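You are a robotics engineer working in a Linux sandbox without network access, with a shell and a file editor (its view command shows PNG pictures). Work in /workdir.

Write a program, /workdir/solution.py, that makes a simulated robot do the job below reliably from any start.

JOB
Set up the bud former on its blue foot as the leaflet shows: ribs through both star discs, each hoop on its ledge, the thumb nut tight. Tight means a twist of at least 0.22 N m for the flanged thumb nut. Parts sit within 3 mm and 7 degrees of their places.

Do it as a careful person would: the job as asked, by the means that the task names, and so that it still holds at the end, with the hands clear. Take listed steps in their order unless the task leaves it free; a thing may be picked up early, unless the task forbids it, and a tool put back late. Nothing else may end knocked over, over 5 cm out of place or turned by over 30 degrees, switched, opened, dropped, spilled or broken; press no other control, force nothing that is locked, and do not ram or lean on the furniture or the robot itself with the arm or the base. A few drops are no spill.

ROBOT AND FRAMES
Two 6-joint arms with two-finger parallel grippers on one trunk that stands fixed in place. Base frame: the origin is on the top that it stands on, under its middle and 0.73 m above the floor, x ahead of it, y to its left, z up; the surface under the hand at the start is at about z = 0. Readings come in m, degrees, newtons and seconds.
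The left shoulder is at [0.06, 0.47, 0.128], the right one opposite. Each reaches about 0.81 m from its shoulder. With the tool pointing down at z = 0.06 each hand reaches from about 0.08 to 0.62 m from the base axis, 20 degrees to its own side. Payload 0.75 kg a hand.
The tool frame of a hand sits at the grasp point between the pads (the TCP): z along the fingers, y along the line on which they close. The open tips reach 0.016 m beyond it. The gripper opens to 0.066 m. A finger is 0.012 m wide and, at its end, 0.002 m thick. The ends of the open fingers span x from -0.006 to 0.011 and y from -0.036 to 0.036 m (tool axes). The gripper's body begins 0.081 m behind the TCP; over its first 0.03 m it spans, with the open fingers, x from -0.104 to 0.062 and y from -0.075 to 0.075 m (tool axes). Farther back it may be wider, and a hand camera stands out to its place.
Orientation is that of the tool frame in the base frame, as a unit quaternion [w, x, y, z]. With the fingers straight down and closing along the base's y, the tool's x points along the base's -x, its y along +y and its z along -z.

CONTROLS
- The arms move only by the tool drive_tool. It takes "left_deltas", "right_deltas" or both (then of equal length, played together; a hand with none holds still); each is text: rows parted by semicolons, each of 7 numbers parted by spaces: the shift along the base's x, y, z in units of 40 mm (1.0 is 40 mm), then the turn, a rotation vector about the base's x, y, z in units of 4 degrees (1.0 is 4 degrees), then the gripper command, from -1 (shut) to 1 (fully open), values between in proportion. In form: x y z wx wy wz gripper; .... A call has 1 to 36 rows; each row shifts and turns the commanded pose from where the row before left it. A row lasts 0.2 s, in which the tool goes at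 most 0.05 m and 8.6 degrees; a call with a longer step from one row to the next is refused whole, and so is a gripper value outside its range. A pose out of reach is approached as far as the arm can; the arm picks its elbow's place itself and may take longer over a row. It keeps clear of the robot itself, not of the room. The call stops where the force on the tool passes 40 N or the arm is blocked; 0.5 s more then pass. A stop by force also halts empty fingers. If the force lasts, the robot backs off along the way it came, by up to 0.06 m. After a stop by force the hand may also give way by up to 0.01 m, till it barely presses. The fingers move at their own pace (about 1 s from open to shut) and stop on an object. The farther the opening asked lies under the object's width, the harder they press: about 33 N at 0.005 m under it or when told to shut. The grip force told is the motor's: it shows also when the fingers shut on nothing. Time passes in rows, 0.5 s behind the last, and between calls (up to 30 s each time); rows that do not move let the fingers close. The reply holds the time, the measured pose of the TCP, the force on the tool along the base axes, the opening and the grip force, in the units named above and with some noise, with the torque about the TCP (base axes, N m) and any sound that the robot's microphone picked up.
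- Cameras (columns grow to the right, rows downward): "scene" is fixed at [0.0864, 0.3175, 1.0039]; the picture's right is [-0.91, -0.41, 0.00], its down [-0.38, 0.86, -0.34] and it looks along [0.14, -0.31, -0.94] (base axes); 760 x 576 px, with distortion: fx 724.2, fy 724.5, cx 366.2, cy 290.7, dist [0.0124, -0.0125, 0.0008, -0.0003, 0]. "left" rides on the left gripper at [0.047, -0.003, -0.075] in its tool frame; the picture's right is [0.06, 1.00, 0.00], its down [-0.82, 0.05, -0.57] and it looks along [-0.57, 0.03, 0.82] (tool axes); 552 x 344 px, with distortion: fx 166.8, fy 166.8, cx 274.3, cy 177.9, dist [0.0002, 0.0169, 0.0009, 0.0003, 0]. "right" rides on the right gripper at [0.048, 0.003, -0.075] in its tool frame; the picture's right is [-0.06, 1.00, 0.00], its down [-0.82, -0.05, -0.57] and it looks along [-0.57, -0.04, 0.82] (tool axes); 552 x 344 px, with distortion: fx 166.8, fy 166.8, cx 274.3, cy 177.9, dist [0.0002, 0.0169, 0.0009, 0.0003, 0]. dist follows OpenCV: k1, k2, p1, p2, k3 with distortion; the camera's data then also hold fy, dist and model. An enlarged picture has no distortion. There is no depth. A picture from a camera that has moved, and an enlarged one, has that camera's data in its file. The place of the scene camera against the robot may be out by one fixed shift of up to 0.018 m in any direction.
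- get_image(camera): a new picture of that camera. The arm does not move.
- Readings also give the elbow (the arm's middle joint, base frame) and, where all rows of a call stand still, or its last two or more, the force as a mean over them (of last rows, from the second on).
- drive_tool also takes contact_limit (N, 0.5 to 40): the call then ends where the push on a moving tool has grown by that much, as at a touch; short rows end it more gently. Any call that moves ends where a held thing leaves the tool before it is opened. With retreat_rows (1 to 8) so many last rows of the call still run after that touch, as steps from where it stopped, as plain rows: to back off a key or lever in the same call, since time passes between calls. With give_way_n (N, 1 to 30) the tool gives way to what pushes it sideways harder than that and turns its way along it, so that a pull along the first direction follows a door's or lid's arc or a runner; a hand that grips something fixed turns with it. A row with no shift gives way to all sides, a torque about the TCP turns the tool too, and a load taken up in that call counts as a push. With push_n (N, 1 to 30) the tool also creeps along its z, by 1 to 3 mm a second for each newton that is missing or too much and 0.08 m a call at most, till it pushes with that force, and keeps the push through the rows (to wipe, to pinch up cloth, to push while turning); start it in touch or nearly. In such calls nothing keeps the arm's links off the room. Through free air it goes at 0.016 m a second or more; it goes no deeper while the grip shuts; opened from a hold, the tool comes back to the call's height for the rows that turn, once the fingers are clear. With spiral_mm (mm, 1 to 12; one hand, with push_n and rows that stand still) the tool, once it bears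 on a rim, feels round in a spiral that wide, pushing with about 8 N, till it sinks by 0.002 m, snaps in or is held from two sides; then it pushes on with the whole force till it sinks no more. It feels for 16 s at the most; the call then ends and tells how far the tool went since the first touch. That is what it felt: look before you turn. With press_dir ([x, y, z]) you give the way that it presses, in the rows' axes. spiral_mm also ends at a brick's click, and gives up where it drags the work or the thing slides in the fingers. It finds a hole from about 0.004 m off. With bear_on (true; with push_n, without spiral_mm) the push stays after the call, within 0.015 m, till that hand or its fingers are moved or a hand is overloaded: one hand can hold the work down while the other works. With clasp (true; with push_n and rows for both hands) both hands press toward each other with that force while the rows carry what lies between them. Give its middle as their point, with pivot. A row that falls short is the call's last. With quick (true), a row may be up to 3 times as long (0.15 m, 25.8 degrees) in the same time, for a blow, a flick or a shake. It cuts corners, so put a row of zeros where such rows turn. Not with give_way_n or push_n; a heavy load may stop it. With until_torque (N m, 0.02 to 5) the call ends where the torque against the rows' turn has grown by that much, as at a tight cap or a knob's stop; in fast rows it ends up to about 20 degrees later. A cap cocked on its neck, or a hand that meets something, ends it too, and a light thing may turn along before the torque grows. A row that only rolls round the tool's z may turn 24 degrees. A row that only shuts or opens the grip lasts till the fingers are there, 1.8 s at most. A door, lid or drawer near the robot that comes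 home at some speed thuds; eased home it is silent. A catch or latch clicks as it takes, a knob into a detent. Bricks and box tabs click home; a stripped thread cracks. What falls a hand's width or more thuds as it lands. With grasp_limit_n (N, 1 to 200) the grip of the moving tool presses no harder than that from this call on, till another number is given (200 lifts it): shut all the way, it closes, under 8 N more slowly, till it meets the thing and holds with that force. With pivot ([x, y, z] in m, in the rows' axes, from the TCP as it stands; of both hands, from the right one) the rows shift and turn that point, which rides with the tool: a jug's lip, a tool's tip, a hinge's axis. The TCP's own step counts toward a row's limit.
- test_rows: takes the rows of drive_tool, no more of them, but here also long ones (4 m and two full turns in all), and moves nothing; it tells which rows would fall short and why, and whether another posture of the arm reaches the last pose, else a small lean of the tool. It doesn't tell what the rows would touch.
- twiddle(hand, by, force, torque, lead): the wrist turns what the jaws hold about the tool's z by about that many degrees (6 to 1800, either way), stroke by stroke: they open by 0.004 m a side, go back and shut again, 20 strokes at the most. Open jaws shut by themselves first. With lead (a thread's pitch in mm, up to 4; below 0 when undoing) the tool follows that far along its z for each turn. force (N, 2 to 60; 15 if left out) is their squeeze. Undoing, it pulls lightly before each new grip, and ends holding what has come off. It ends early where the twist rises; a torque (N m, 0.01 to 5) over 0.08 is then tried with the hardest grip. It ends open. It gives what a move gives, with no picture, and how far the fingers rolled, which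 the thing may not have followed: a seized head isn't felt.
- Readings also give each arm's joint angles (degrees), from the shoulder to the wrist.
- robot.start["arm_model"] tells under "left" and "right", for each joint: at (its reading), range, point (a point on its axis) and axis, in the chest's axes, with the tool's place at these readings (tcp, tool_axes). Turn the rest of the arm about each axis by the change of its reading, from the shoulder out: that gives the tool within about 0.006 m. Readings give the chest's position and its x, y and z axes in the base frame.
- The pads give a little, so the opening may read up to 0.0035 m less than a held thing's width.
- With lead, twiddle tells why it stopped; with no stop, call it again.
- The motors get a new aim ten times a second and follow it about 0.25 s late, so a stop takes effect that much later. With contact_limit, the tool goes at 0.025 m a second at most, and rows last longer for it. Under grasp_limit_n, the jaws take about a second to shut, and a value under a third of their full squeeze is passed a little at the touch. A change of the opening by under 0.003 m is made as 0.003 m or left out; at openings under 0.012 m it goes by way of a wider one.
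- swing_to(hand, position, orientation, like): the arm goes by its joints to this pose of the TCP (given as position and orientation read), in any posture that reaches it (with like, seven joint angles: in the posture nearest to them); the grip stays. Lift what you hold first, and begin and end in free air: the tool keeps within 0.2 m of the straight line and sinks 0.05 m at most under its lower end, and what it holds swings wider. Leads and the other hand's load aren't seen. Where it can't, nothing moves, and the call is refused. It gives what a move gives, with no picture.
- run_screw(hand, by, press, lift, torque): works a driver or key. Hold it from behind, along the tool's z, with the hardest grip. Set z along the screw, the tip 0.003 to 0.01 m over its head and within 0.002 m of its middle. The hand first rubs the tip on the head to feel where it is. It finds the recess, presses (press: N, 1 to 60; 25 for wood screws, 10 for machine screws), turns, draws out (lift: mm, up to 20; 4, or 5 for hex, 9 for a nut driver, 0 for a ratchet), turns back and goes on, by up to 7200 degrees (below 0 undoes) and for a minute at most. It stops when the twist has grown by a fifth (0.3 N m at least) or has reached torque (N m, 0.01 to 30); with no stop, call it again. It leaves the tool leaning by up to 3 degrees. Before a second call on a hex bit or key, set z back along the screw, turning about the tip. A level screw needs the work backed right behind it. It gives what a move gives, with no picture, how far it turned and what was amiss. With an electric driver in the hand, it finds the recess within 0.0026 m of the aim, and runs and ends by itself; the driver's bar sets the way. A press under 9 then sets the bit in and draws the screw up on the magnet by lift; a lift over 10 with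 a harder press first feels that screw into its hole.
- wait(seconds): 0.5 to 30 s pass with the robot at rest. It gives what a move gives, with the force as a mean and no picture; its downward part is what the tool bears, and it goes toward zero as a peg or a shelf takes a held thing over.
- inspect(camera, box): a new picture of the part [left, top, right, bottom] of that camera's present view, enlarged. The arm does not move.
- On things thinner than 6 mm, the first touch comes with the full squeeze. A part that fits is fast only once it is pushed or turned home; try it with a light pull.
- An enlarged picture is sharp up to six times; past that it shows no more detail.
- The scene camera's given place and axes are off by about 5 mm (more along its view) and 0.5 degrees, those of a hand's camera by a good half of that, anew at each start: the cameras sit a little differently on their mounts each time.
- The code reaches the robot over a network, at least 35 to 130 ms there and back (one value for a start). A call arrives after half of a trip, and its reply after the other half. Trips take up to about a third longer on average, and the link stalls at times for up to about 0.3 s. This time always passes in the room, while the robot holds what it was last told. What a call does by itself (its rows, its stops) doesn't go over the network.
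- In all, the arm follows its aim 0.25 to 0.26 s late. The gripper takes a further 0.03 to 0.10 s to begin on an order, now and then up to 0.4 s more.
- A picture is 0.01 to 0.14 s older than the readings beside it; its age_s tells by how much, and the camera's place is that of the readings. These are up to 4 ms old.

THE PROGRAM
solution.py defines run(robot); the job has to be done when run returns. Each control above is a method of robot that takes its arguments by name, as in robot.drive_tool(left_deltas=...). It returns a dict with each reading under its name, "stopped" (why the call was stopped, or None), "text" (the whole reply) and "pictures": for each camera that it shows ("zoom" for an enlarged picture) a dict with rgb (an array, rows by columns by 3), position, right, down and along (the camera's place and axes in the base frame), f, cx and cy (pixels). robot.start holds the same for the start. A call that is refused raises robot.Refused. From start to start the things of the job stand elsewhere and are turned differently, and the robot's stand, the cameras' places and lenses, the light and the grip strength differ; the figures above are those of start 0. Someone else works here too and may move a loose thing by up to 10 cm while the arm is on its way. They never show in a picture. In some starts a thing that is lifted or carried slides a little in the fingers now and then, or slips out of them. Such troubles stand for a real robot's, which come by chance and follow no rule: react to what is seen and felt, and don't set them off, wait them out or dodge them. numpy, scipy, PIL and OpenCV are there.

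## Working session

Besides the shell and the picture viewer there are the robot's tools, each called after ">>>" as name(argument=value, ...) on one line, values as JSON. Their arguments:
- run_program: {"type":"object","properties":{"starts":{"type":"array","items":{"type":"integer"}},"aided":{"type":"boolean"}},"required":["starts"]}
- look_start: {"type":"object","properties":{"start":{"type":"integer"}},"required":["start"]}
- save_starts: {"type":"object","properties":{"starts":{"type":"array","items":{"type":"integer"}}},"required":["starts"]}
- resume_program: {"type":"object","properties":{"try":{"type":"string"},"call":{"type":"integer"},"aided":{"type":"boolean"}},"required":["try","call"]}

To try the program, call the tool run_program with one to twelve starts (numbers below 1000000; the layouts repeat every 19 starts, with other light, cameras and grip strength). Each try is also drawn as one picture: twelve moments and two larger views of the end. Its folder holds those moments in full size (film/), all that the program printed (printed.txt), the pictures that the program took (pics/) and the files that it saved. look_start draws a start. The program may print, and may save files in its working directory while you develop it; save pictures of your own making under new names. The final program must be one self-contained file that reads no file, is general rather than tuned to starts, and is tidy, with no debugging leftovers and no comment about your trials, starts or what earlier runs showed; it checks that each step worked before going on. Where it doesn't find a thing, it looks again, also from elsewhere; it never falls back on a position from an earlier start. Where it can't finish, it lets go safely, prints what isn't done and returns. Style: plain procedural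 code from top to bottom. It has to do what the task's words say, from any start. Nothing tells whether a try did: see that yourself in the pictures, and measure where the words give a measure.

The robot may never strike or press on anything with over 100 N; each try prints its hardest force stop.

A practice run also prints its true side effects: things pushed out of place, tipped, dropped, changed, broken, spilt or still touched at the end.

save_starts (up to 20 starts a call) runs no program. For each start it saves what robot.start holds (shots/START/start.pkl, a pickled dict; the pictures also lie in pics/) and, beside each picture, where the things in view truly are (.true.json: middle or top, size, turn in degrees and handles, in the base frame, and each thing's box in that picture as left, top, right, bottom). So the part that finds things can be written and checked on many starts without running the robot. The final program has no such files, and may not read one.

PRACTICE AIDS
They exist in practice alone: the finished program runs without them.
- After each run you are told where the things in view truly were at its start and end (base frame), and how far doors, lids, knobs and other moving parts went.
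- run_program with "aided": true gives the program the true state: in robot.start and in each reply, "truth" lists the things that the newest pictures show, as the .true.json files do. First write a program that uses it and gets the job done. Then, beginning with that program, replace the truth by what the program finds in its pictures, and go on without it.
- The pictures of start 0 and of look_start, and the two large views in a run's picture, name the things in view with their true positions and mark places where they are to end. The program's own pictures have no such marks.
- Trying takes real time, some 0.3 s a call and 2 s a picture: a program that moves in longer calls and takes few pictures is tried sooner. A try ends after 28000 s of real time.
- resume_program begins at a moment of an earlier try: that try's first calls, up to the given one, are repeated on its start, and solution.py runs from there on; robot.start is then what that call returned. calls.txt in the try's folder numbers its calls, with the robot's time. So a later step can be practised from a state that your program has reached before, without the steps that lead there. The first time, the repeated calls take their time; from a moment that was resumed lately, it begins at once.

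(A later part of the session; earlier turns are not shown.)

```bash
cd /workdir && ls && wc -l src/*.py && cat build.sh && cat exp.py && cat src/a_geo.py src/c_parts.py
```

```text
__pycache__
build.sh
dev.py
dry.py
exp.py
exp_rib.py
exp_t.py
lg.sh
lib0.py
mont.py
mv.py
pics
runs
shots
sm.py
solution.py
src
src_v1
src_v2
src_v3
src_v4
src_v5
start0
sv.py
t1.py
t10.py
t11.py
t12.py
t13.py
t14.py
t15.py
t16.py
t17.py
t18.py
t19.py
t2.py
t20.py
t21.py
t22.py
t23.py
t24.py
t25.py
t26.py
t27.py
t28.py
t29.py
t3.py
t30.py
t31.py
t32.py
t33.py
t34.py
t35.py
t36.py
t37.py
t38.py
t39.py
t4.py
t40.py
t41.py
t42.py
t43.py
t44.py
t45.py
t46.py
t47.py
t48.py
t49.py
t5.py
t50.py
t51.py
t6.py
t7.py
t8.py
t9.py
v
  164 src/a_geo.py
  177 src/b_fit.py
  131 src/c_parts.py
  109 src/d_arm.py
  223 src/e_move.py
  118 src/f_look.py
  238 src/g_find.py
  172 src/h_plan.py
  200 src/i_act.py
  284 src/j_set.py
   85 src/k_run.py
  119 src/z_debug.py
 2020 total
#!/bin/bash
# build.sh [exp.py] [state files...]
cd /workdir; cat src/[a-y]_*.py src/z_debug.py ${1:-exp.py} > solution.py; shift
if [ -n "$1" ]; then echo "RESUME = [" >> solution.py; for f in "$@"; do echo "'$(base64 -w0 $f)'," >> solution.py; done; echo "]" >> solution.py; fi
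python3 -m py_compile solution.py


_log, TROUBLES = log, [0]


def log(*a):
    _log(*a)
    if a[0] == "PRINT" and "Mishap" in a[1]:
        TROUBLES[0] += 1
        keep("mishap", picture("scene", [things["foot"]["T"][:3, 3] + 80 * Z], 250))
    if a[0] == "PLACE" and "hoop" in a[1]:
        keep("lifted", picture("scene", [things[a[1]]["T"][:3, 3]], 160))
    if a[0] in ("PLAN", "HANDOVER", "TROUBLE", "refoot") and (TROUBLES[0] > 6 or state["readings"]["clock"] > 2300):
        raise RuntimeError("limit")
from itertools import product

import cv2
import numpy as np
from scipy.optimize import least_squares
from scipy.spatial import ConvexHull
from scipy.spatial.transform import Rotation

# Lengths are in millimetres and angles in degrees. A pose is a 4 x 4 matrix.

X, Y, Z = np.eye(3)
SAME = np.eye(4)


# ---------------------------------------------------------------- poses

def pose(shift=(0, 0, 0), turn=(0, 0, 0)):
    T = np.eye(4)
    T[:3, :3] = cv2.Rodrigues(np.radians(np.array(turn, float)))[0]
    T[:3, 3] = shift
    return T


def spin(angle):
    return pose(turn=(0, 0, angle))


def inv(T):
    return np.linalg.inv(T)


def apply(T, points):
    return np.asarray(points, float) @ T[:3, :3].T + T[:3, 3]


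def turn_of(T):
    axis = np.array([T[2, 1] - T[1, 2], T[0, 2] - T[2, 0], T[1, 0] - T[0, 1]]) / 2
    return np.degrees(axis if norm(axis) < 1e-3 and np.trace(T) > 3 else cv2.Rodrigues(T[:3, :3].copy())[0][:, 0])


def dot(a, b):
    return np.einsum("...i,...i->...", a, b)


def norm(v):
    return np.sqrt(dot(v, v))


def unit(v):
    return v / np.maximum(norm(v), 1e-9)[..., None]


def azimuth(v):
    return np.degrees(np.arctan2(v[1], v[0]))


def heading(angle):
    return np.array([np.cos(np.radians(angle)), np.sin(np.radians(angle)), 0.0])


def wrap(angle, period=360):
    return (angle + period / 2) % period - period / 2


def cheapness(option):
    return option[0]


def tilt_of(T):
    return np.degrees(np.arccos(np.clip(T[2, 2], -1, 1)))


def levelled(T):
    return pose((T[0, 3], T[1, 3], 0), (0, 0, azimuth(T[:3, 0])))


def nudged(T, step):
    """T shifted by step[:3] and turned about its own origin by step[3:], in the outer frame's axes."""
    N = pose(turn=step[3:]) @ T
    N[:3, 3] = T[:3, 3] + step[:3]
    return N


def gap(A, B):
    """The step that nudges pose A onto pose B."""
    return np.r_[B[:3, 3] - A[:3, 3], turn_of(B @ inv(A))]


# ---------------------------------------------------------------- shapes

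def prism(outline, z0, z1):
    return np.array([[x, y, z] for z in (z0, z1) for x, y in outline], float)


def block(x0, x1, y0, y1, z0, z1):
    return prism([(x0, y0), (x1, y0), (x1, y1), (x0, y1)], z0, z1)


def circle(radius, sides=48, start=0):
    return [radius * heading(start + 360 * k / sides)[:2] for k in range(sides)]


def rod(radius, z0, z1, sides=32):
    return prism(circle(radius, sides), z0, z1)


def around(pieces, count):
    return [apply(spin(360 * k / count), p) for k in range(count) for p in pieces]


def shape(pieces, spacing=1.5):
    """A rigid body made of convex pieces: their bounding planes, and points on its edges and on its skin."""
    planes, rows, skin = [], [], []
    for index, corners in enumerate(pieces):
        hull = ConvexHull(corners)
        planes.append(hull.equations[np.unique(hull.equations.round(4) + 0.0, axis=0, return_index=True)[1]])
        for face, neighbours in enumerate(hull.neighbors):
            triangle = corners[hull.simplices[face]]
            count = int(norm(triangle - np.roll(triangle, 1, 0)).max() / (2.5 * spacing)) + 1
            i, j = np.triu_indices(count + 1)
            skin.append(np.stack([i, j - i, count - j], 1) @ triangle / count)
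            for k, other in enumerate(neighbours):
                n1, n2 = hull.equations[face, :3], hull.equations[other, :3]
                if other > face and n1 @ n2 < 0.9995:
                    a, b = np.delete(triangle, k, 0)
                    count = max(1, round(norm(b - a) / spacing))
                    rows += [[index, *a + (b - a) * (m + 0.5) / count, *unit(b - a), *n1, *n2] for m in range(count)]
    rows, corners = np.array(rows), np.vstack(pieces)
    for index, p in enumerate(planes):
        rows = rows[((rows[:, 1:4] @ p[:, :3].T + p[:, 3]).max(1) > 0.02) | (rows[:, 0] == index)]
    skin = np.vstack([corners, *skin])
    skin = skin[np.unique((skin // (2.5 * spacing)).astype(int), axis=0, return_index=True)[1]]
    middle = (corners.min(0) + corners.max(0)) / 2
    return dict(planes=planes, points=rows[:, 1:4], along=rows[:, 4:7], n1=rows[:, 7:10], n2=rows[:, 10:],
                corners=corners, skin=skin, middle=middle, radius=norm(corners - middle).max())


def hidden(points, eye, bodies):
    """Which points one of the (shape, pose) bodies hides from the eye."""
    out, rays, far = np.zeros(len(points), bool), unit(points - eye), norm(points - eye)
    for body, T in bodies:
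        middle = apply(T, body["middle"]) - eye
        near = np.flatnonzero(~out & (norm(rays * np.clip(rays @ middle, 0, far)[:, None] - middle) < body["radius"]))
        ends = apply(inv(T), np.vstack([eye, points[near]])).T if len(near) else None
        for planes in body["planes"] if len(near) else ():
            heights = planes[:, :3] @ ends + planes[:, 3:] + 0.1
            start, facing = np.abs(heights[:, :1]), heights[:, 0] > 0
            cross = start / (start + np.maximum(np.sign(heights[:, :1]) * -heights[:, 1:], 1e-9))
            out[near] |= cross[facing].max(0, initial=0) + 1e-6 < cross[~facing].min(0, initial=1)
    return out


def clearance(bodies, cloud):
    """How near the (shape, pose) bodies come to the table or to a point of the cloud, 40 at the most."""
    least = 40
    for body, T in bodies:
        offset = cloud - apply(T, body["middle"])
        near = apply(inv(T), cloud[dot(offset, offset) < (body["radius"] + least) ** 2])
        least = min(least, apply(T, body["corners"])[:, 2].min())
        for planes in body["planes"] if len(near) else ():
            least = min(least, (planes[:, :3] @ near.T + planes[:, 3:]).max(0).min())
        if least < -2:
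            break
    return least


# ---------------------------------------------------------------- the parts of the kit

PLATE_TOP, SOCKET_TOP, SQUARE_TOP, ROD_TOP, RIB_TOP = 16.0, 27.9, 153.7, 172.0, 156.0
RACK_TOP, RACK_PITCH = 12.0, 36.0
RACK_MIDDLE = pose((-33, -3.5 * RACK_PITCH, RACK_TOP))


def foot_pieces():
    walls = [block(16.8, 49.5, 3.43, 6.3, PLATE_TOP, SOCKET_TOP), block(16.8, 49.5, -6.3, -3.43, PLATE_TOP, SOCKET_TOP),
             block(16.8, 19.68, -3.43, 3.43, PLATE_TOP, SOCKET_TOP), block(46.65, 49.5, -3.43, 3.43, PLATE_TOP, SOCKET_TOP)]
    tip = np.vstack([rod(3.94, SQUARE_TOP, ROD_TOP - 0.9, 24), rod(3.04, SQUARE_TOP, ROD_TOP, 24)])
    return [block(-4.82, 4.82, -4.82, 4.82, PLATE_TOP, SQUARE_TOP), tip, rod(75, 0, PLATE_TOP - 1.5, 72)] + around(walls, 8)


def disc_pieces(radius):
    """Eight teeth round a core with a square hole. The slots lie at whole multiples of 45 degrees."""
    mouth = np.degrees(np.arcsin(3.4 / radius))
    a, b = (19.3, 3.4), apply(spin(45), (19.3, -3.4, 0))[:2]
    tooth = prism([a, *[radius * heading(t)[:2] for t in np.linspace(mouth, 45 - mouth, 6)], b], 0, 8)
    half = np.array([(5.3, 5.3), a, b, 19.3 * heading(45)[:2]])
    return around([prism([*half, *half * (1, -1)], 0, 8)], 4) + around([tooth], 8)


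def rib_pieces():
    """x runs outward from the former's axis and z upward from the end of the tab."""
    outlines = [[(46, 0), (46, 14.85)], [(46, 14.85), (62.2, 26.8), (70.85, 42.2), (72, 55.2)],
                [(66.1, 55.2), (66.1, 62.5), (63.55, 76.3), (59, 89.3)],
                [(53.1, 89.3), (53.1, 95.6), (49.1, 108.6), (43.1, 119.75)], [(37.1, 119.75), (37.1, 125.6), (27.9, 140)]]
    return [np.array([(r, y, z) for r, z in [(20, o[0][1]), *o, (20, o[-1][1])] for y in (-3, 3)], float) for o in outlines]


def rack_pieces():
    """The board and sockets that the ribs come in, with the first rib's frame at the origin."""
    sockets = [block(16.5, 49.4, k * RACK_PITCH - 5.3, k * RACK_PITCH + 5.3, 0, 13.1) for k in range(8)]
    return [block(-2.8, 69, -20, 7 * RACK_PITCH + 20, -RACK_TOP, 0)] + sockets


def hoop_pieces(radius):
    wire = [(radius + r, 0, z) for r, z in circle(1.6, 8)]
    return around([np.vstack([wire, apply(spin(10), wire)])], 36)


def grasp(point, lean, depth, flip=0, side=0):
    """The tool's pose on a part: it closes along the part's y on the point, which lies depth beyond the TCP."""
    return pose(point, (side, 0, 0)) @ pose(turn=(0, 180 - lean, 0)) @ spin(flip) @ pose((-2.5, 0, -depth))


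def rests(pieces, tip, angles):
    """Poses of a part that lies on the table, tipped over by a turn and with its middle above the origin."""
    corners = apply(pose(turn=tip), np.vstack(pieces))
    low, high = corners.min(0), corners.max(0)
    return [spin(a) @ pose(-np.r_[(low + high)[:2] / 2, low[2]], tip) for a in angles]


def sleeve_kind(height):
    ends = [SAME, pose((0, 0, height), (0, 180, 0))]
    pieces = [rod(12, 0, height), rod(7.45, -0.1, height + 0.1)]
    return dict(pieces=pieces, turns=[end @ spin(a) for end in ends for a in range(0, 360, 15)],
                rests={height: [SAME], 12: rests(pieces, (0, 90, 0), range(0, 180, 12))},
                grasps=[(0.0, 24, grasp((0, 0, height - 11), lean, 8)) for lean in range(-100, 101, 10)])


def disc_kind(radius):
    """A disc is wider than the jaws, so they pinch two or three of its teeth by the outer corners."""
    grasps = []
    for teeth in (2, 3):
        x, y, _ = radius * heading(22.5 * teeth - np.degrees(np.arcsin(3.4 / radius)))
        for lean, flip, low, turn in product(range(-10, 51, 10), (0, 180), (-2, 1.5), (0, 45)) if y < 30 else ():
            G = grasp((0, 0, 0), lean, 16, flip)
            pad = apply(G, np.vstack([np.linspace((a, 0, 16), (b, 0, -29.4), 90) for a, b in ((-2.6, -19.5), (7.6, 16.4))]))
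            lift = low - pad[:, 2].min()
            front = pad[np.abs(pad[:, 2] + lift - 4) < 4, 0].max()
            cost = abs(lean - 25) / 15 + (low > 0) + 1.5 * (teeth == 3)
            grasps.append((cost, 2 * y, spin(turn + 22.5 * teeth) @ pose((3.2 - x - front, 0, lift)) @ G))
    return dict(pieces=disc_pieces(radius), turns=[spin(a) for a in range(0, 360, 90)], grasps=grasps,
                square=shape([block(-5.3, 5.3, -5.3, 5.3, 7.8, 8)], 0.5),
                rests={z + 8: [pose((0, 0, z), (0, 0, a)) for a in range(0, 45, 5)] for z in (24, 0)})


def rib_kind():
    """A rib is held by its faces, or by its edges where it lies flat."""
    grasps = [(abs(lean + 15) / 40 + (z - 70) / 80, 6, grasp((r, 0, z), lean, 8, flip))
              for (r, z), lean, flip in product(((28, 126), (33, 113), (41, 100), (49, 84), (55, 68)), range(-80, 41, 10), (0, 180))]
    grasps += [(2, 6, grasp((29, 0, z), lean, 8, flip)) for z, lean, flip in product((126, 105), (50, 65, 80, 95), (0, 180))]
    grasps += [(5 + abs(lean) / 20, 51.5, pose((45.75, 0, 49), (side, 0, 0)) @ spin(90) @ grasp((0, 0, 0), lean, 14.7, flip))
               for side, lean, flip in product((90, -90), (-15, 0, 15), (0, 180))]
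    return dict(pieces=rib_pieces(), turns=[SAME], grasps=grasps,
                rests={6: [T for side in (90, -90) for T in rests(rib_pieces(), (side, 0, 0), range(0, 360, 5))]})


def hoop_kind(radius):
    """A hoop is held by its wire, about which its weight may turn it."""
    grasps = [(abs(lean) / 30 + abs(side) / 20 + (depth > 12) * 3, 4, grasp((0, radius, 0), lean, depth, flip, side))
              for lean, flip, side, depth in product(range(-30, 31, 15), (0, 180), (0, -15, -24, -33), (11.5, 15.5))]
    drooped = [apply(pose(radius * Y, a * X) @ pose(-radius * Y), rod(radius + 1.6, -1.6, 1.6)) for a in (0, 25, 50)]
    return dict(pieces=hoop_pieces(radius), turns=[spin(a) for a in range(0, 360, 10)], radius=radius,
                grasps=grasps, rests={z: [pose((0, 0, z))] for z in (30, 2)}, carried=shape([np.vstack(drooped)], 10))


def nut_kind():
    """The nut is held by its knob, or by its flange where it has tipped over."""
    pieces = [rod(27, 0, 3.8), rod(15, 3.8, 20, 12), rod(4.5, -0.1, 20.1)]
    grasps = [(abs(lean) / 8, 29, spin(15) @ grasp((0, 0, 13), lean, 10)) for lean in range(-30, 31, 10)]
    grasps += [(5, 54, grasp((0, 0, 2), lean, 9)) for lean in range(105, 256, 15)]
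    return dict(pieces=pieces, turns=[spin(a) for a in range(0, 360, 30)], grasps=grasps,
                rests={4: [spin(a) for a in (0, 10, 20)], 20: rests(pieces, (0, 180, 0), [0]),
                       22: rests(pieces, (0, 126.5, 0), range(0, 360, 15))})


def make_kinds():
    """For each kind of part: its shape, the turns that map it onto itself, its ways to rest and to be held."""
    kinds = {"short sleeve": sleeve_kind(36), "long sleeve": sleeve_kind(52),
             "wide disc": disc_kind(42), "narrow disc": disc_kind(33), "rib": rib_kind(),
             "large hoop": hoop_kind(69.5), "middle hoop": hoop_kind(56.5), "small hoop": hoop_kind(40.5),
             "nut": nut_kind(), "foot": dict(pieces=foot_pieces(), square=shape(foot_pieces()[:1])),
             "rack": dict(pieces=rack_pieces(), rests={18: [spin(a) @ RACK_MIDDLE for a in range(0, 180, 2)]})}
    for kind in kinds.values():
        kind["body"] = shape(kind["pieces"])
        kind["hull"] = shape([np.vstack(kind["pieces"])], 10)
        kind.setdefault("carried", kind["hull"])
    return kinds


KINDS = make_kinds()
RIBS = [f"rib {k + 1}" for k in range(8)]
HOOPS = ["large hoop", "middle hoop", "small hoop"]
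SEAT_HEIGHTS = {"short sleeve": PLATE_TOP, "wide disc": 52, "long sleeve": 60, "narrow disc": 112, "rib": PLATE_TOP,
                "large hoop": 73, "middle hoop": 107, "small hoop": 137.5, "nut": 163.5}
LEAFLET = shape([apply(pose(turn=(0, 30.5, 0)), block(0, 1, -212, 212, 0, 300))], 5)
```

```bash
cd /workdir && cat src/h_plan.py src/d_arm.py
```

```text
# ---------------------------------------------------------------- choosing a hand and a grasp

HANDOVER_COST = 12


def jaws_for(width):
    return min(width + (10 if width < 10 else 14), FULL_OPENING)


def seats(name):
    """The poses that a part may take next in the former, in the foot's frame, each with a cost."""
    kind = things[name]["kind"]
    height = pose((0, 0, SEAT_HEIGHTS[kind]))
    if kind in HOOPS:
        return [(0, height @ spin(a + 22.5)) for a in range(0, 360, 45)]
    if kind != "rib":
        return [(0, height @ S) for S in KINDS[kind]["turns"] if S[2, 2] > 0]
    # The far sockets are filled first, since the hands cannot reach them over other ribs.
    used = [azimuth(t["seat"][:3, 0]) for t in things.values() if t["kind"] == "rib" and t["seat"] is not None]
    free = [height @ spin(a) for a in range(0, 360, 45) if all(abs(wrap(a - b)) > 20 for b in used)]
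    farthest = max(on_foot(S)[0, 0] for S in free)
    return [(6 * (on_foot(S)[0, 0] < farthest - 0.2), S) for S in free if used or on_foot(S)[0, 0] == farthest]


def rib_pose(seat, out, side, up=20, lean=0, yaw=0):
    """A rib off its seat: outward, sideways and upward, leaning out and turned about its inner edge."""
    return on_foot(seat) @ pose((20 + out, side, up + 20), (0, lean, 0)) @ spin(yaw) @ pose((-20, 0, -20))


def hoop_pose(kind, T, angle):
    """A hoop held at one side may droop. Moved on this arc about its far side at T, that side comes to rest there."""
    return T @ pose(2 * KINDS[kind]["radius"] * (heading(angle) - X)[[2, 0, 1]] + 1.5 * Y)


def way_in(kind, seat, drop):
    """Poses of a part on its way to its seat, or to where it is let go to slide down the rest of the way."""
    if kind == "rib":
        return [rib_pose(seat, 34, 0, 20, 4), rib_pose(seat, 4, 0, 20, 4), rib_pose(seat, 0, 0), on_foot(seat)]
    if kind in HOOPS:
        angles = np.linspace(60, np.degrees(np.arcsin(max(drop, 4) / (2 * KINDS[kind]["radius"]))), 7)
        return [pose(15 * Z) @ hoop_pose(kind, on_foot(seat), 60)] + [hoop_pose(kind, on_foot(seat), a) for a in angles]
    return [pose((0, 0, z)) @ on_foot(seat) for z in np.linspace(ROD_TOP + 14 - seat[2, 3], drop, 5)]


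def way_out(kind, T):
    """Poses of a part that is lifted from where it rests."""
    if kind in HOOPS:
        return [hoop_pose(kind, T, a) for a in (10, 20, 30, 40)] + [pose(z * Z) @ hoop_pose(kind, T, 40) for z in (20, 45)]
    return [pose(32 * Z) @ T]


def reach_lane(hand, P, width):
    """Poses of the tool with the jaws' opening, in to a grasp or back from it."""
    return [(backed(arms[hand], P, far), jaws_for(width)) for far in (0, 50, 25, 12)]


def lane_strain(hand, lane):
    arm, total, first = arms[hand], 0, None
    for T, _ in lane:
        q = joints_to(arm, T)
        first = q if first is None else first
        total = max(total, strain(arm, q) if np.abs(q - first).max() < 60 else np.inf)
        if total == np.inf:
            break
    return total


def crowding(groups, cloud, needed=1):
    """What the lack of room costs for these groups of solids; endless where one of them touches the cloud."""
    least = 40
    for group in groups:
        least = min(least, clearance(group, cloud))
        if least < needed:
            return np.inf
    return 4 * np.exp(-least / 3)


def best_lane(hand, options, cloud):
    """The cheapest of the (cost, lane, result) options, with the arm's strain and the lack of room counted in.

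    A part never sits in the fingers quite as planned, so a hand that already holds one makes do with less.
    """
    arm, best = arms[hand], (np.inf, None)
    for cost, lane, result in sorted(((c + lane_strain(hand, lane), lane, result) for c, lane, result in options), key=cheapness):
        if cost >= best[0]:
            break
        groups = (solids(arm, joints_to(arm, T), gape) for T, gape in lane)
        best = min(best, (cost + crowding(groups, cloud, -1.5 if arm["load"] else 1), result), key=cheapness)
    return best


def best_pick(hand, name, G, width, cloud):
    """The cost of picking up the part with a grasp, and which of the part's own turns suits best."""
    kind, T = things[name]["kind"], things[name]["T"]
    return best_lane(hand, [(0, reach_lane(hand, T @ S @ G, width) + [(P @ G, width) for P in way_out(kind, T @ S)[::-2]], S)
                            for S in KINDS[kind]["turns"]], cloud)


def best_place(hand, name, G, width, cloud):
    """The cost of setting the part with a grasp, its seat, and how far above the seat to let it go."""
    kind, options = things[name]["kind"], []
    for cost, seat in seats(name):
        for drop in (0,) if kind in ("rib", "nut") else (0, 8, 16, 24, 32, 44):
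            way = [(eased(arms[hand], T @ G, 0 if k else 4), width) for k, T in enumerate(way_in(kind, seat, drop))]
            if lane_strain(hand, way[:1]) == np.inf:
                break
            options.append((cost + (drop / 16) ** 2, reach_lane(hand, way[-1][0], width) + way, (seat, drop)))
    return best_lane(hand, options, cloud)


def placings(hand, name):
    """The part's grasps, each with its cost for setting the part with this hand; high where it cannot."""
    cloud = obstacles(hand, [name], False)
    return [(cost + min(best_place(hand, name, G, width, cloud)[0], 30 + chance.uniform(0, 5)), width, G)
            for cost, width, G in KINDS[things[name]["kind"]]["grasps"]]


def meeting_place(giver, name, first, second):
    """The cost and pose of the part in the air, where the giver and the other hand can both have their (grasp, width)."""
    hands = {giver: first, other(giver): second}
    across = unit(hands["right"][0][:3, 2] - hands["left"][0][:3, 2] + 1e-3)
    align = pose(turn=unit(np.cross(across, Y) + 1e-6) * np.degrees(np.arccos(across @ Y))) @ pose(-body_of(name)["middle"])
    options = []
    for _ in range(400):
        T = pose(chance.uniform((170, -200, 200), (400, 250, 330)), chance.normal(0, 20, 3)) @ pose(turn=chance.uniform(0, 360) * Y) @ align
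        options.append((sum(lane_strain(hand, reach_lane(hand, T @ G, width)[:2]) for hand, (G, width) in hands.items()), T))
    cloud = obstacles(giver, [name], False)
    for cost, T in sorted(options, key=cheapness):
        both = [solids(arms[hand], joints_to(arms[hand], T @ G), width) for hand, (G, width) in hands.items()]
        if cost < np.inf and clearance([*both[0], *both[1], (body_of(name), T)], cloud) > 30:
            return cost, T
    return np.inf, None


def opened_hand(P, width):
    """The hand's solids at a grasp and on the way to it."""
    return [hand_solids(P @ pose(-far * Z), jaws_for(width)) for far in (0, 25, 50, 12)]


def plan_handover(giver, name, G, width, takes):
    """The cost of passing a part held by a grasp to the other hand, where they meet, and which of the takes it uses."""
    aloft, options, best = pose((0, 0, 1000)), [], (np.inf, None)
    cloud = np.vstack([apply(T, body["skin"]) for group in opened_hand(aloft @ G, width)[:2] for body, T in group])
    for cost, take_width, take in sorted(takes, key=cheapness):
        for S in KINDS[things[name]["kind"]]["turns"] if len(options) < 12 else ():
            tight = 3 * crowding(opened_hand(aloft @ S @ take, take_width), cloud)
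            options += [(cost + tight, S, take, take_width)] if tight < 4 else []
    for cost, S, take, take_width in sorted(options, key=cheapness):
        if cost + 1 < best[0]:
            meeting, T = meeting_place(giver, name, (G, width), (S @ take, take_width))
            best = min(best, (cost + meeting, (T, S, take, take_width)), key=cheapness)
    return best


def plan_pick(name, whim):
    """Which hand takes the part and how, if any can. After a mishap, whim brings other choices into play."""
    grasps = sorted(((c + chance.uniform(0, whim), w, G) for c, w, G in KINDS[things[name]["kind"]]["grasps"]), key=cheapness)
    clouds, picks, best = {hand: obstacles(hand, [name], False) for hand in arms}, [], (np.inf, None)
    for (cost, width, G), hand in product(grasps, arms):
        picking, turn = best_pick(hand, name, G, width, clouds[hand]) if cost < best[0] else (np.inf, None)
        if cost + picking < best[0]:
            picks.append((cost + picking, (hand, name, turn, G, width)))
            best = min(best, (cost + picking + best_place(hand, name, G, width, clouds[hand])[0], picks[-1][1]), key=cheapness)
    takes = {hand: placings(other(hand), name) for hand in arms} if best[0] > HANDOVER_COST + 3 else {}
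    for cost, (hand, _, turn, G, width) in sorted(picks, key=cheapness) if takes else ():
        if cost + HANDOVER_COST + min(takes[hand], key=cheapness)[0] + 1 < best[0]:
            cost += HANDOVER_COST + plan_handover(hand, name, G, width, takes[hand])[0]
            best = min(best, (cost, (hand, name, turn, G, width)), key=cheapness)
    log("PLAN", name, best[0], best[1] and (best[1][0], best[1][4], round(180 - tilt_of(best[1][3])), best[1][3][:3, 3]))
    return best[1]


# ---------------------------------------------------------------- the arms' geometry

# Joints: the waist's azimuth, the upper arm's lean, the elbow's bend, and the wrist's roll, pitch and twist.
LOWEST = np.array([-125, -40, 14, -150, 16, -163])
HIGHEST = np.array([125, 78, 152, 150, 122, 163])
FRICTION = np.array([0.19, 0.67, 0.3, 0.2, 0.27, 0.25])
SAG = np.array([0, -0.95, -0.45, -0.4, -0.15, 0])
AIM_DOUBT = np.diag(np.square([8, 8, 10, 1.5, 1.5, 1.5]))
ROW_GRAIN = np.array([0.1, 0.1, 0.1, 0.01, 0.01, 0.01])
FULL_OPENING = 66.0
FINGERTIPS = np.array([2.5, 0, 16])


def finger_shape(side):
    cuts = [prism(np.array([(x0, y0), (x1, y0), (x1, y1), (x0, y1)]) * (1, side), z, z)
            for x0, x1, y0, y1, z in ((-2.6, 7.6, 0, 1.7, 16), (-19.5, 16.4, 4.8, 21.8, -29.4), (-31, 31, 7, 30, -48), (-31, 31, 9, 31, -81))]
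    return shape([np.vstack(cuts[:2]), np.vstack(cuts[1:])], 3)


FINGERS = {side: finger_shape(side) for side in (1, -1)}
GRIPPER = shape([block(-36, 36, -79, 79, -138, -77), block(-112, 66, -31, 31, -145, -72), block(-48, 48, -48, 48, -235, -135)], 4)
FOREARM = shape([block(-50, 50, -50, 50, -330, 30)], 8)

state = {}
arms = {}
things = {}
fixtures = {}
chance = np.random.default_rng(0)


def make_arm(model, chest):
    """An arm's size, and its calibration: joint offsets, the camera's offset on its mount, and the joints' sag."""
    point, tcp = np.array(model["point"]) * 1000, np.array(model["tcp"]) * 1000
    return dict(shoulder=point[1] + np.array(chest) * 1000, upper=norm(point[3] - point[1]), fore=norm(point[5] - point[3]),
                hand=norm(tcp - point[5]), cal=np.zeros(16), tips=[], doubt=AIM_DOUBT,
                grip=1.0, load=None, hold=SAME, width=FULL_OPENING)


def links(arm, q):
    """Poses of the forearm at the wrist and of the tool."""
    elbow = pose(arm["shoulder"], (0, 0, q[0])) @ pose(turn=(0, q[1], 0)) @ pose((0, 0, arm["upper"]), (0, q[2], 0))
    wrist = elbow @ pose((0, 0, arm["fore"]), (0, 0, q[3]))
    return wrist, wrist @ pose(turn=(0, q[4], 0)) @ pose((0, 0, arm["hand"]), (0, 0, q[5]))


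def joints_for(arm, T):
    """Elbow-up joint angles that put the tool at T; the arm is stretched where T is out of reach."""
    d = T[:3, 3] - arm["hand"] * T[:3, 2] - arm["shoulder"]
    a, b = arm["upper"], arm["fore"]
    c = min(max(norm(d), 50), a + b - 1e-3)
    bend = np.degrees(np.arccos((c * c - a * a - b * b) / (2 * a * b)))
    lean = np.degrees(np.arccos(unit(d)[2]) - np.arccos((a * a + c * c - b * b) / (2 * a * c)))
    W = (spin(azimuth(d)) @ pose(turn=(0, lean + bend, 0)))[:3, :3].T @ T[:3, :3]
    return np.array([azimuth(d), lean, bend, azimuth(W[:, 2]), tilt_of(W), azimuth(W[2] * (-1, 1, 0))])


def leverage(q):
    """How hard the arm's weight pulls on each joint, as a share of the most that it can."""
    lean, fore, roll, pitch = np.radians([q[1], q[1] + q[2], q[3], q[4]])
    return np.array([0, np.sin(lean), np.sin(fore), -np.sin(fore) * np.sin(roll) * np.sin(pitch),
                     np.sin(fore) * np.cos(roll) * np.cos(pitch) + np.cos(fore) * np.sin(pitch), 0])


def joint_errors(cal, q):
    """How far the joints truly are from what their motors read: a fixed offset and a sag under weight."""
    return cal[:6] + np.r_[0, cal[12:], 0] * leverage(q)


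def tool_at(arm, q):
    """Where the tool truly is when the motors read q."""
    return links(arm, q + joint_errors(arm["cal"], q))[1]


def joints_to(arm, T):
    """What the motors must read for the tool to be truly at T."""
    q = joints_for(arm, T)
    return q - joint_errors(arm["cal"], q - arm["cal"][:6])


def eased(arm, T, slack):
    """The pose T; where the arm would be near full stretch, tipped toward the shoulder by up to the slack."""
    reach = T[:3, 3] - arm["hand"] * T[:3, 2] - arm["shoulder"]
    axis, excess = np.cross(T[:3, 2], unit(reach)), norm(reach) + 3 * (1 + slack) - arm["upper"] - arm["fore"]
    return nudged(T, np.r_[0, 0, 0, unit(axis) * min(slack, np.degrees(excess / arm["hand"] / norm(axis)))]) if excess > 0 else T


def backed(arm, T, far):
    """The tool drawn back from the pose T."""
    return eased(arm, T @ pose(-far * Z), far / 10)


def strain(arm, q):
    """How awkward a posture is; endless beyond the joints' ranges or with the elbow out to the side of the table."""
    spare = np.minimum(q - LOWEST, HIGHEST - q)
    sideways = arm["upper"] * np.sin(np.radians(q[1] - 11)) * np.sin(np.radians(q[0])) * np.sign(arm["shoulder"][1])
    if spare.min() < -2.5 * bool(arm["load"]) or sideways > 60 + 10 * bool(arm["load"]):
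        return np.inf
    return np.exp(-spare / 12).sum() + 9 * np.exp(-spare[2] / 8) + (q[3] / 120) ** 2


def hand_solids(tool, opening):
    return [(body, tool @ pose((0, side * opening / 2, 0))) for side, body in FINGERS.items()] + [(GRIPPER, tool)]


def solids(arm, q, opening):
    wrist, tool = links(arm, q + joint_errors(arm["cal"], q))
    return hand_solids(tool, opening) + [(FOREARM, wrist)]
```

```bash
cd /workdir && cat src/i_act.py src/k_run.py
```

```text
# ---------------------------------------------------------------- taking and holding parts

PADS = pose((2.5, 0, 10))


def look_at(camera, name, poses, margin):
    return picture(camera, np.vstack([apply(T, KINDS[things[name]["kind"]]["hull"]["corners"]) for T in poses]), margin)


def sight(view, name, poses, doubt, spread):
    """Look for a part within doubt millimetres of one of the poses. Returns its pose and how well the view shows it."""
    reach = doubt * view["f"][0] / max(apply(inv(view["T"]), apply(poses[0], body_of(name)["middle"]))[2], 40)
    T, share, _ = match(view, [(body_of(name), SAME)], poses, min(reach, 90), spread, bodies([name]))
    keep("sight", view, name=name, T=T, share=share)
    return T, share


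def assembly():
    """The foot and the parts on it, in the foot's frame."""
    return [(body_of("foot"), SAME)] + [(body_of(n), t["seat"]) for n, t in things.items() if t["seat"] is not None]


def foot_in(view):
    """Where a view shows the foot with the parts on it, if it does."""
    F = levelled(things["foot"]["T"])
    loose = bodies(["foot"] + [n for n, t in things.items() if t["seat"] is not None])
    T, share, _ = match(view, assembly(), [F], 40, (3, 3, 2, 0.4, 0.4, 0.7), loose)
    log("foot", share, gap(things["foot"]["T"], T))
    keep("foot", view, name="foot", T=T, share=share)
    return T if share > 0.4 else None


def sight_foot(hand, points, needed=True):
    """Take the foot's place as this hand's camera sees it from here, so that the arm's own errors cancel."""
    view = picture(hand, apply(things["foot"]["T"], points), 10)
    F = foot_in(view)
    if F is not None:
        things["foot"]["T"] = F
    elif needed:
        raise Trouble("the foot is not where it was")
    return view


def side_views(name, T):
    """The observing hand's view of a part at the former, if it has one, set right by where it shows the foot."""
    if state["observer"] is None:
        return []
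    view = look_at(state["observer"], name, [T], 15)
    F = foot_in(view)
    return [] if F is None else [dict(view, T=on_foot(inv(F)) @ view["T"])]


def sight_in_all(views, name, poses, doubt, spread):
    """Look for a part in the last of the views, and fit it to them all."""
    T, share = sight(views[-1], name, poses, doubt, spread)
    if len(views) > 1:
        T, share, _ = fit(views, [(body_of(name), SAME)], T, spread, bodies([name]), (5, 3, 2))
    return T, share


def holding(hand):
    return max(arms[hand]["width"] - 5, 1) < opening_now(hand) < arms[hand]["width"] + 3


def check_hold(hand):
    """Measure how the part sits in the fingers. It may have slid, or swung about the pads."""
    arm, name, before, pads = arms[hand], arms[hand]["load"], part_pose(hand), tool_pose(hand) @ PADS
    if not holding(hand):
        raise Trouble(f"the {name} has slipped in the fingers")
    if name in HOOPS:
        return
    axes = np.kron(np.eye(2), pads[:3, :3])
    axes[:3, 3:] = np.radians(np.cross(pads[:3, :3].T, before[:3, 3] - pads[:3, 3])).T
    spread = axes @ np.diag(np.square([1, 0.7, 1, 1.2, 2, 1.2])) @ axes.T
    best, best_share = before, 0
    for swing, doubt, enough in ((0, 2, 0.8), (6, 2, 0.62), (39, 12, 0)):
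        poses = [pads @ pose(turn=a * Y) @ inv(pads) @ before for a in range(-swing, swing + 1, 3)]
        if swing != 6:
            views = [look_at(hand, name, poses, doubt + 8)] + side_views(name, before)
        T, share = sight_in_all(views, name, poses, doubt, spread)
        log("hold", swing, share, gap(SAME, inv(pads) @ T @ inv(before) @ pads), opening_now(hand))
        if share > best_share + 0.06:
            best, best_share = T, share
        if best_share > enough:
            break
    if best_share < 0.4:
        raise Trouble(f"the camera does not make out the {name} in the fingers")
    arm["hold"] = inv(tool_pose(hand)) @ best


def take(hand, name, turn, G, width):
    """Close the fingers on a part, guided by the hand's camera."""
    arm, T = arms[hand], things[name]["T"] @ turn
    arm["width"] = width
    set_jaws(hand, jaws_for(width))
    travel(hand, joints_to(arm, backed(arm, T @ G, 50)))
    for back, doubt, within in ((18, 10, 3), (0, 3, (0.9, 1, 1.8) if "disc" in name else (1.3, 1.8, 1.8))):
        view = look_at(hand, name, [T], doubt + 6)
        sideways = 2.5 if arms[other(hand)]["load"] else doubt
        seen, share = sight(view, name, [T], doubt, (sideways, sideways, 2, 0.7, 0.7, 2))
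        log("see", name, share, gap(T, seen))
        if share < 0.55:
            let_go(hand)
            lose(name)
            raise Trouble(f"the {name} is not where it was")
        T = things[name]["T"] = seen
        land(hand, backed(arm, T @ G, back), within, backed(arm, T @ G, back + 9), PADS[:3, 3])
    set_jaws(hand, 0)
    log("shut", opening_now(hand), state["readings"][hand + "_finger_force"], gap(tool_pose(hand), T @ G))
    things[name]["touched"] = True
    if not holding(hand):
        let_go(hand)
        lose(name)
        raise Trouble(f"the fingers missed the {name}")
    hold = inv(tool_pose(hand)) @ squared([view], things[name]["kind"], T)
    hold[1, 3] += inv(G)[1, 3] - hold[1, 3]
    arm.update(load=name, hold=hold)


def let_go(hand):
    """Ease off, open the fingers and draw them back."""
    arm = arms[hand]
    if arm["load"]:
        things[arm["load"]]["T"], arm["load"] = part_pose(hand), None
    follow(hand, [joints_now(hand)] * 2, False)
    set_jaws(hand, jaws_for(arm["width"]))
    glide(hand, backed(arm, tool_pose(hand), 45), 4, False)


def carry(hand, poses, pace):
    """Bring the held part straight through the poses."""
    stops = [tool_pose(hand)] + [T @ inv(arms[hand]["hold"]) for T in poses]
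    follow(hand, [joints_now(hand)] + [q for A, B in zip(stops, stops[1:]) for q in line(hand, A, B, pace)[1:]], False)


def lift_clear(hand):
    """Lift the held part out of whatever it stands in, the former included."""
    name, T = arms[hand]["load"], part_pose(hand)
    x, y, z = apply(inv(things["foot"]["T"]), T[:3, 3])
    if name in RIBS and np.hypot(x, y) < 40 and z < 70:
        up = pose(max(PLATE_TOP + 20 - z, 0) * Z) @ T
        carry(hand, [up, up @ pose((42 - np.hypot(x, y), 0, 0))], 3)
    elif name not in RIBS + HOOPS and np.hypot(x, y) < 15 and z < ROD_TOP + 14:
        carry(hand, [pose((ROD_TOP + 14 - z) * Z) @ T], 4)
    elif z < ROD_TOP:
        carry(hand, [P for P in way_out(things[name]["kind"], T) if P[2, 3] < ROD_TOP + 50], 4)


def pick(names, whim):
    """Pick up the first of the parts that a hand can take."""
    plan = next(filter(None, (plan_pick(name, whim) for name in names)), None)
    if plan is None:
        raise Trouble(f"no hand can take the {names[0]}")
    hand = plan[0]
    park(other(hand))
    take(*plan)
    lift_clear(hand)
    check_hold(hand)
    return hand


def hand_over(giver):
    """Pass the held part to the other hand in the air."""
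    arm, name, taker = arms[giver], arms[giver]["load"], other(giver)
    cost, plan = plan_handover(giver, name, inv(arm["hold"]), arm["width"], placings(taker, name))
    if plan is None:
        raise Trouble(f"the hands cannot pass the {name}")
    log("HANDOVER", name, giver, cost, plan[0][:3, 3])
    park(taker)
    travel(giver, joints_to(arm, plan[0] @ inv(arm["hold"])))
    check_hold(giver)
    things[name]["T"] = part_pose(giver)
    take(taker, name, *plan[1:])
    let_go(giver)
    check_hold(taker)
    park(giver)
    return taker


def put_down(hand):
    """Lower the held part, as it hangs, to a place on the table with room for it to tip over, and let it go."""
    arm, name, T = arms[hand], arms[hand]["load"], part_pose(hand)
    kind, cloud, options = things[name]["kind"], obstacles(hand), []
    hull, G = KINDS[kind]["hull"], inv(arm["hold"])
    low = min(apply(P, body["corners"])[:, 2].min() for body, P in [(hull, T), *hand_solids(tool_pose(hand), FULL_OPENING)])
    for place, turn in product(table_grid(40), range(0, 360, 45)):
        P = pose(place + 2 * Z) @ spin(turn) @ pose(-np.r_[apply(T, hull["middle"])[:2], low]) @ T
        space = norm(cloud[::5] - place).min()
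        if space > 60 and clearance([(hull, pose(30 * Z) @ P)], cloud + 30 * Z) > 25:
            lane = reach_lane(hand, P @ G, arm["width"]) + [(way_out(kind, P)[-1] @ G, arm["width"])]
            options.append((norm(place - T[:3, 3]) / 100 + max(150 - space, 0) / 8, lane, P))
    P = best_lane(hand, options, cloud)[1]
    if P is None:
        raise Trouble(f"there is no free place for the {name}")
    travel(hand, joints_to(arm, way_out(kind, P)[-1] @ G))
    carry(hand, way_out(kind, P)[-2::-1] + [P], 3)
    let_go(hand)
    lose(name)


# ---------------------------------------------------------------- the job

STEPS = ["short sleeve", "wide disc", "long sleeve", "narrow disc"] + 8 * ["rib"] + HOOPS + ["nut"]


def install(kind, mishaps):
    """Set one part of a kind, going on from however things are. A hand that cannot set its part passes it on."""
    hand = next((h for h in arms if arms[h]["load"]), None)
    if hand and mishaps % 3 == 0:
        put_down(hand)
    if not any(arm["load"] for arm in arms.values()):
        if mishaps or missing(pending(kind)) == pending(kind):
            find_again(pending(kind))
        names = sorted((name for name in pending(kind) if not missing([name])), key=lambda name: -things[name]["T"][0, 3])
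        if not names:
            raise Trouble(f"the {kind} is nowhere to be seen")
        hand = pick(np.roll(names, -(mishaps // 3)).tolist(), min(mishaps, 3))
    for _ in range(4):
        arm = arms[hand]
        placing = best_place(hand, arm["load"], inv(arm["hold"]), arm["width"], obstacles(hand, (), False))[1]
        if placing:
            return set_part(hand, *placing)
        hand = hand_over(hand)
    raise Trouble(f"no hand can set the {kind}")


def draw_back():
    """Bring both hands into free air, each with its part if it still holds one."""
    state["observer"] = None
    for hand in sorted(arms, key=lambda h: arms[h]["load"] is not None):
        name = arms[hand]["load"]
        if name and holding(hand):
            lift_clear(hand)
        elif name or room(hand, joints_now(hand), obstacles(hand)) < 15:
            let_go(hand)
            if name:
                lose(name)


def do_step(kind, left, mishaps):
    """Do one step of the leaflet, with so many parts of its kind left. After a mishap the hands draw back first."""
    if mishaps:
        draw_back()
        hand = min(arms, key=lambda h: (arms[h]["load"] is not None, h != nearest_hand(things["foot"]["T"][:3, 3])))
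        find_foot(hand)
        if "last set" in state and missing(state["last set"][:1]):
            confirm(hand, *state["last set"])
    if len(pending(kind)) == left:
        install(kind, mishaps)
    if kind == "nut":
        tighten()


def stand_down(mishaps):
    """Put down whatever is still held and bring both hands clear."""
    draw_back()
    for hand in sorted(arms, reverse=mishaps % 2):
        if arms[hand]["load"]:
            put_down(hand)
        park(hand)


def persist(action, *details):
    """Go on trying an action, which is told the number of mishaps so far. Returns whether it worked in the end."""
    for mishaps in range(9):
        try:
            action(*details, mishaps)
            return True
        except (Trouble, state["robot"].Refused) as trouble:
            print(f"Mishap: {trouble}")
    return False


def run(robot):
    start_up(robot)
    steps = list(STEPS)
    if persist(survey):
        while steps and persist(do_step, steps[0], len(pending(steps[0]))):
            steps.pop(0)
            checkpoint(steps[:1])
    if not persist(stand_down):
        steps.append("bringing the hands clear")
    print("Not done: " + ", ".join(steps) if steps else "The bud former is set up and its nut is tight.")
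```

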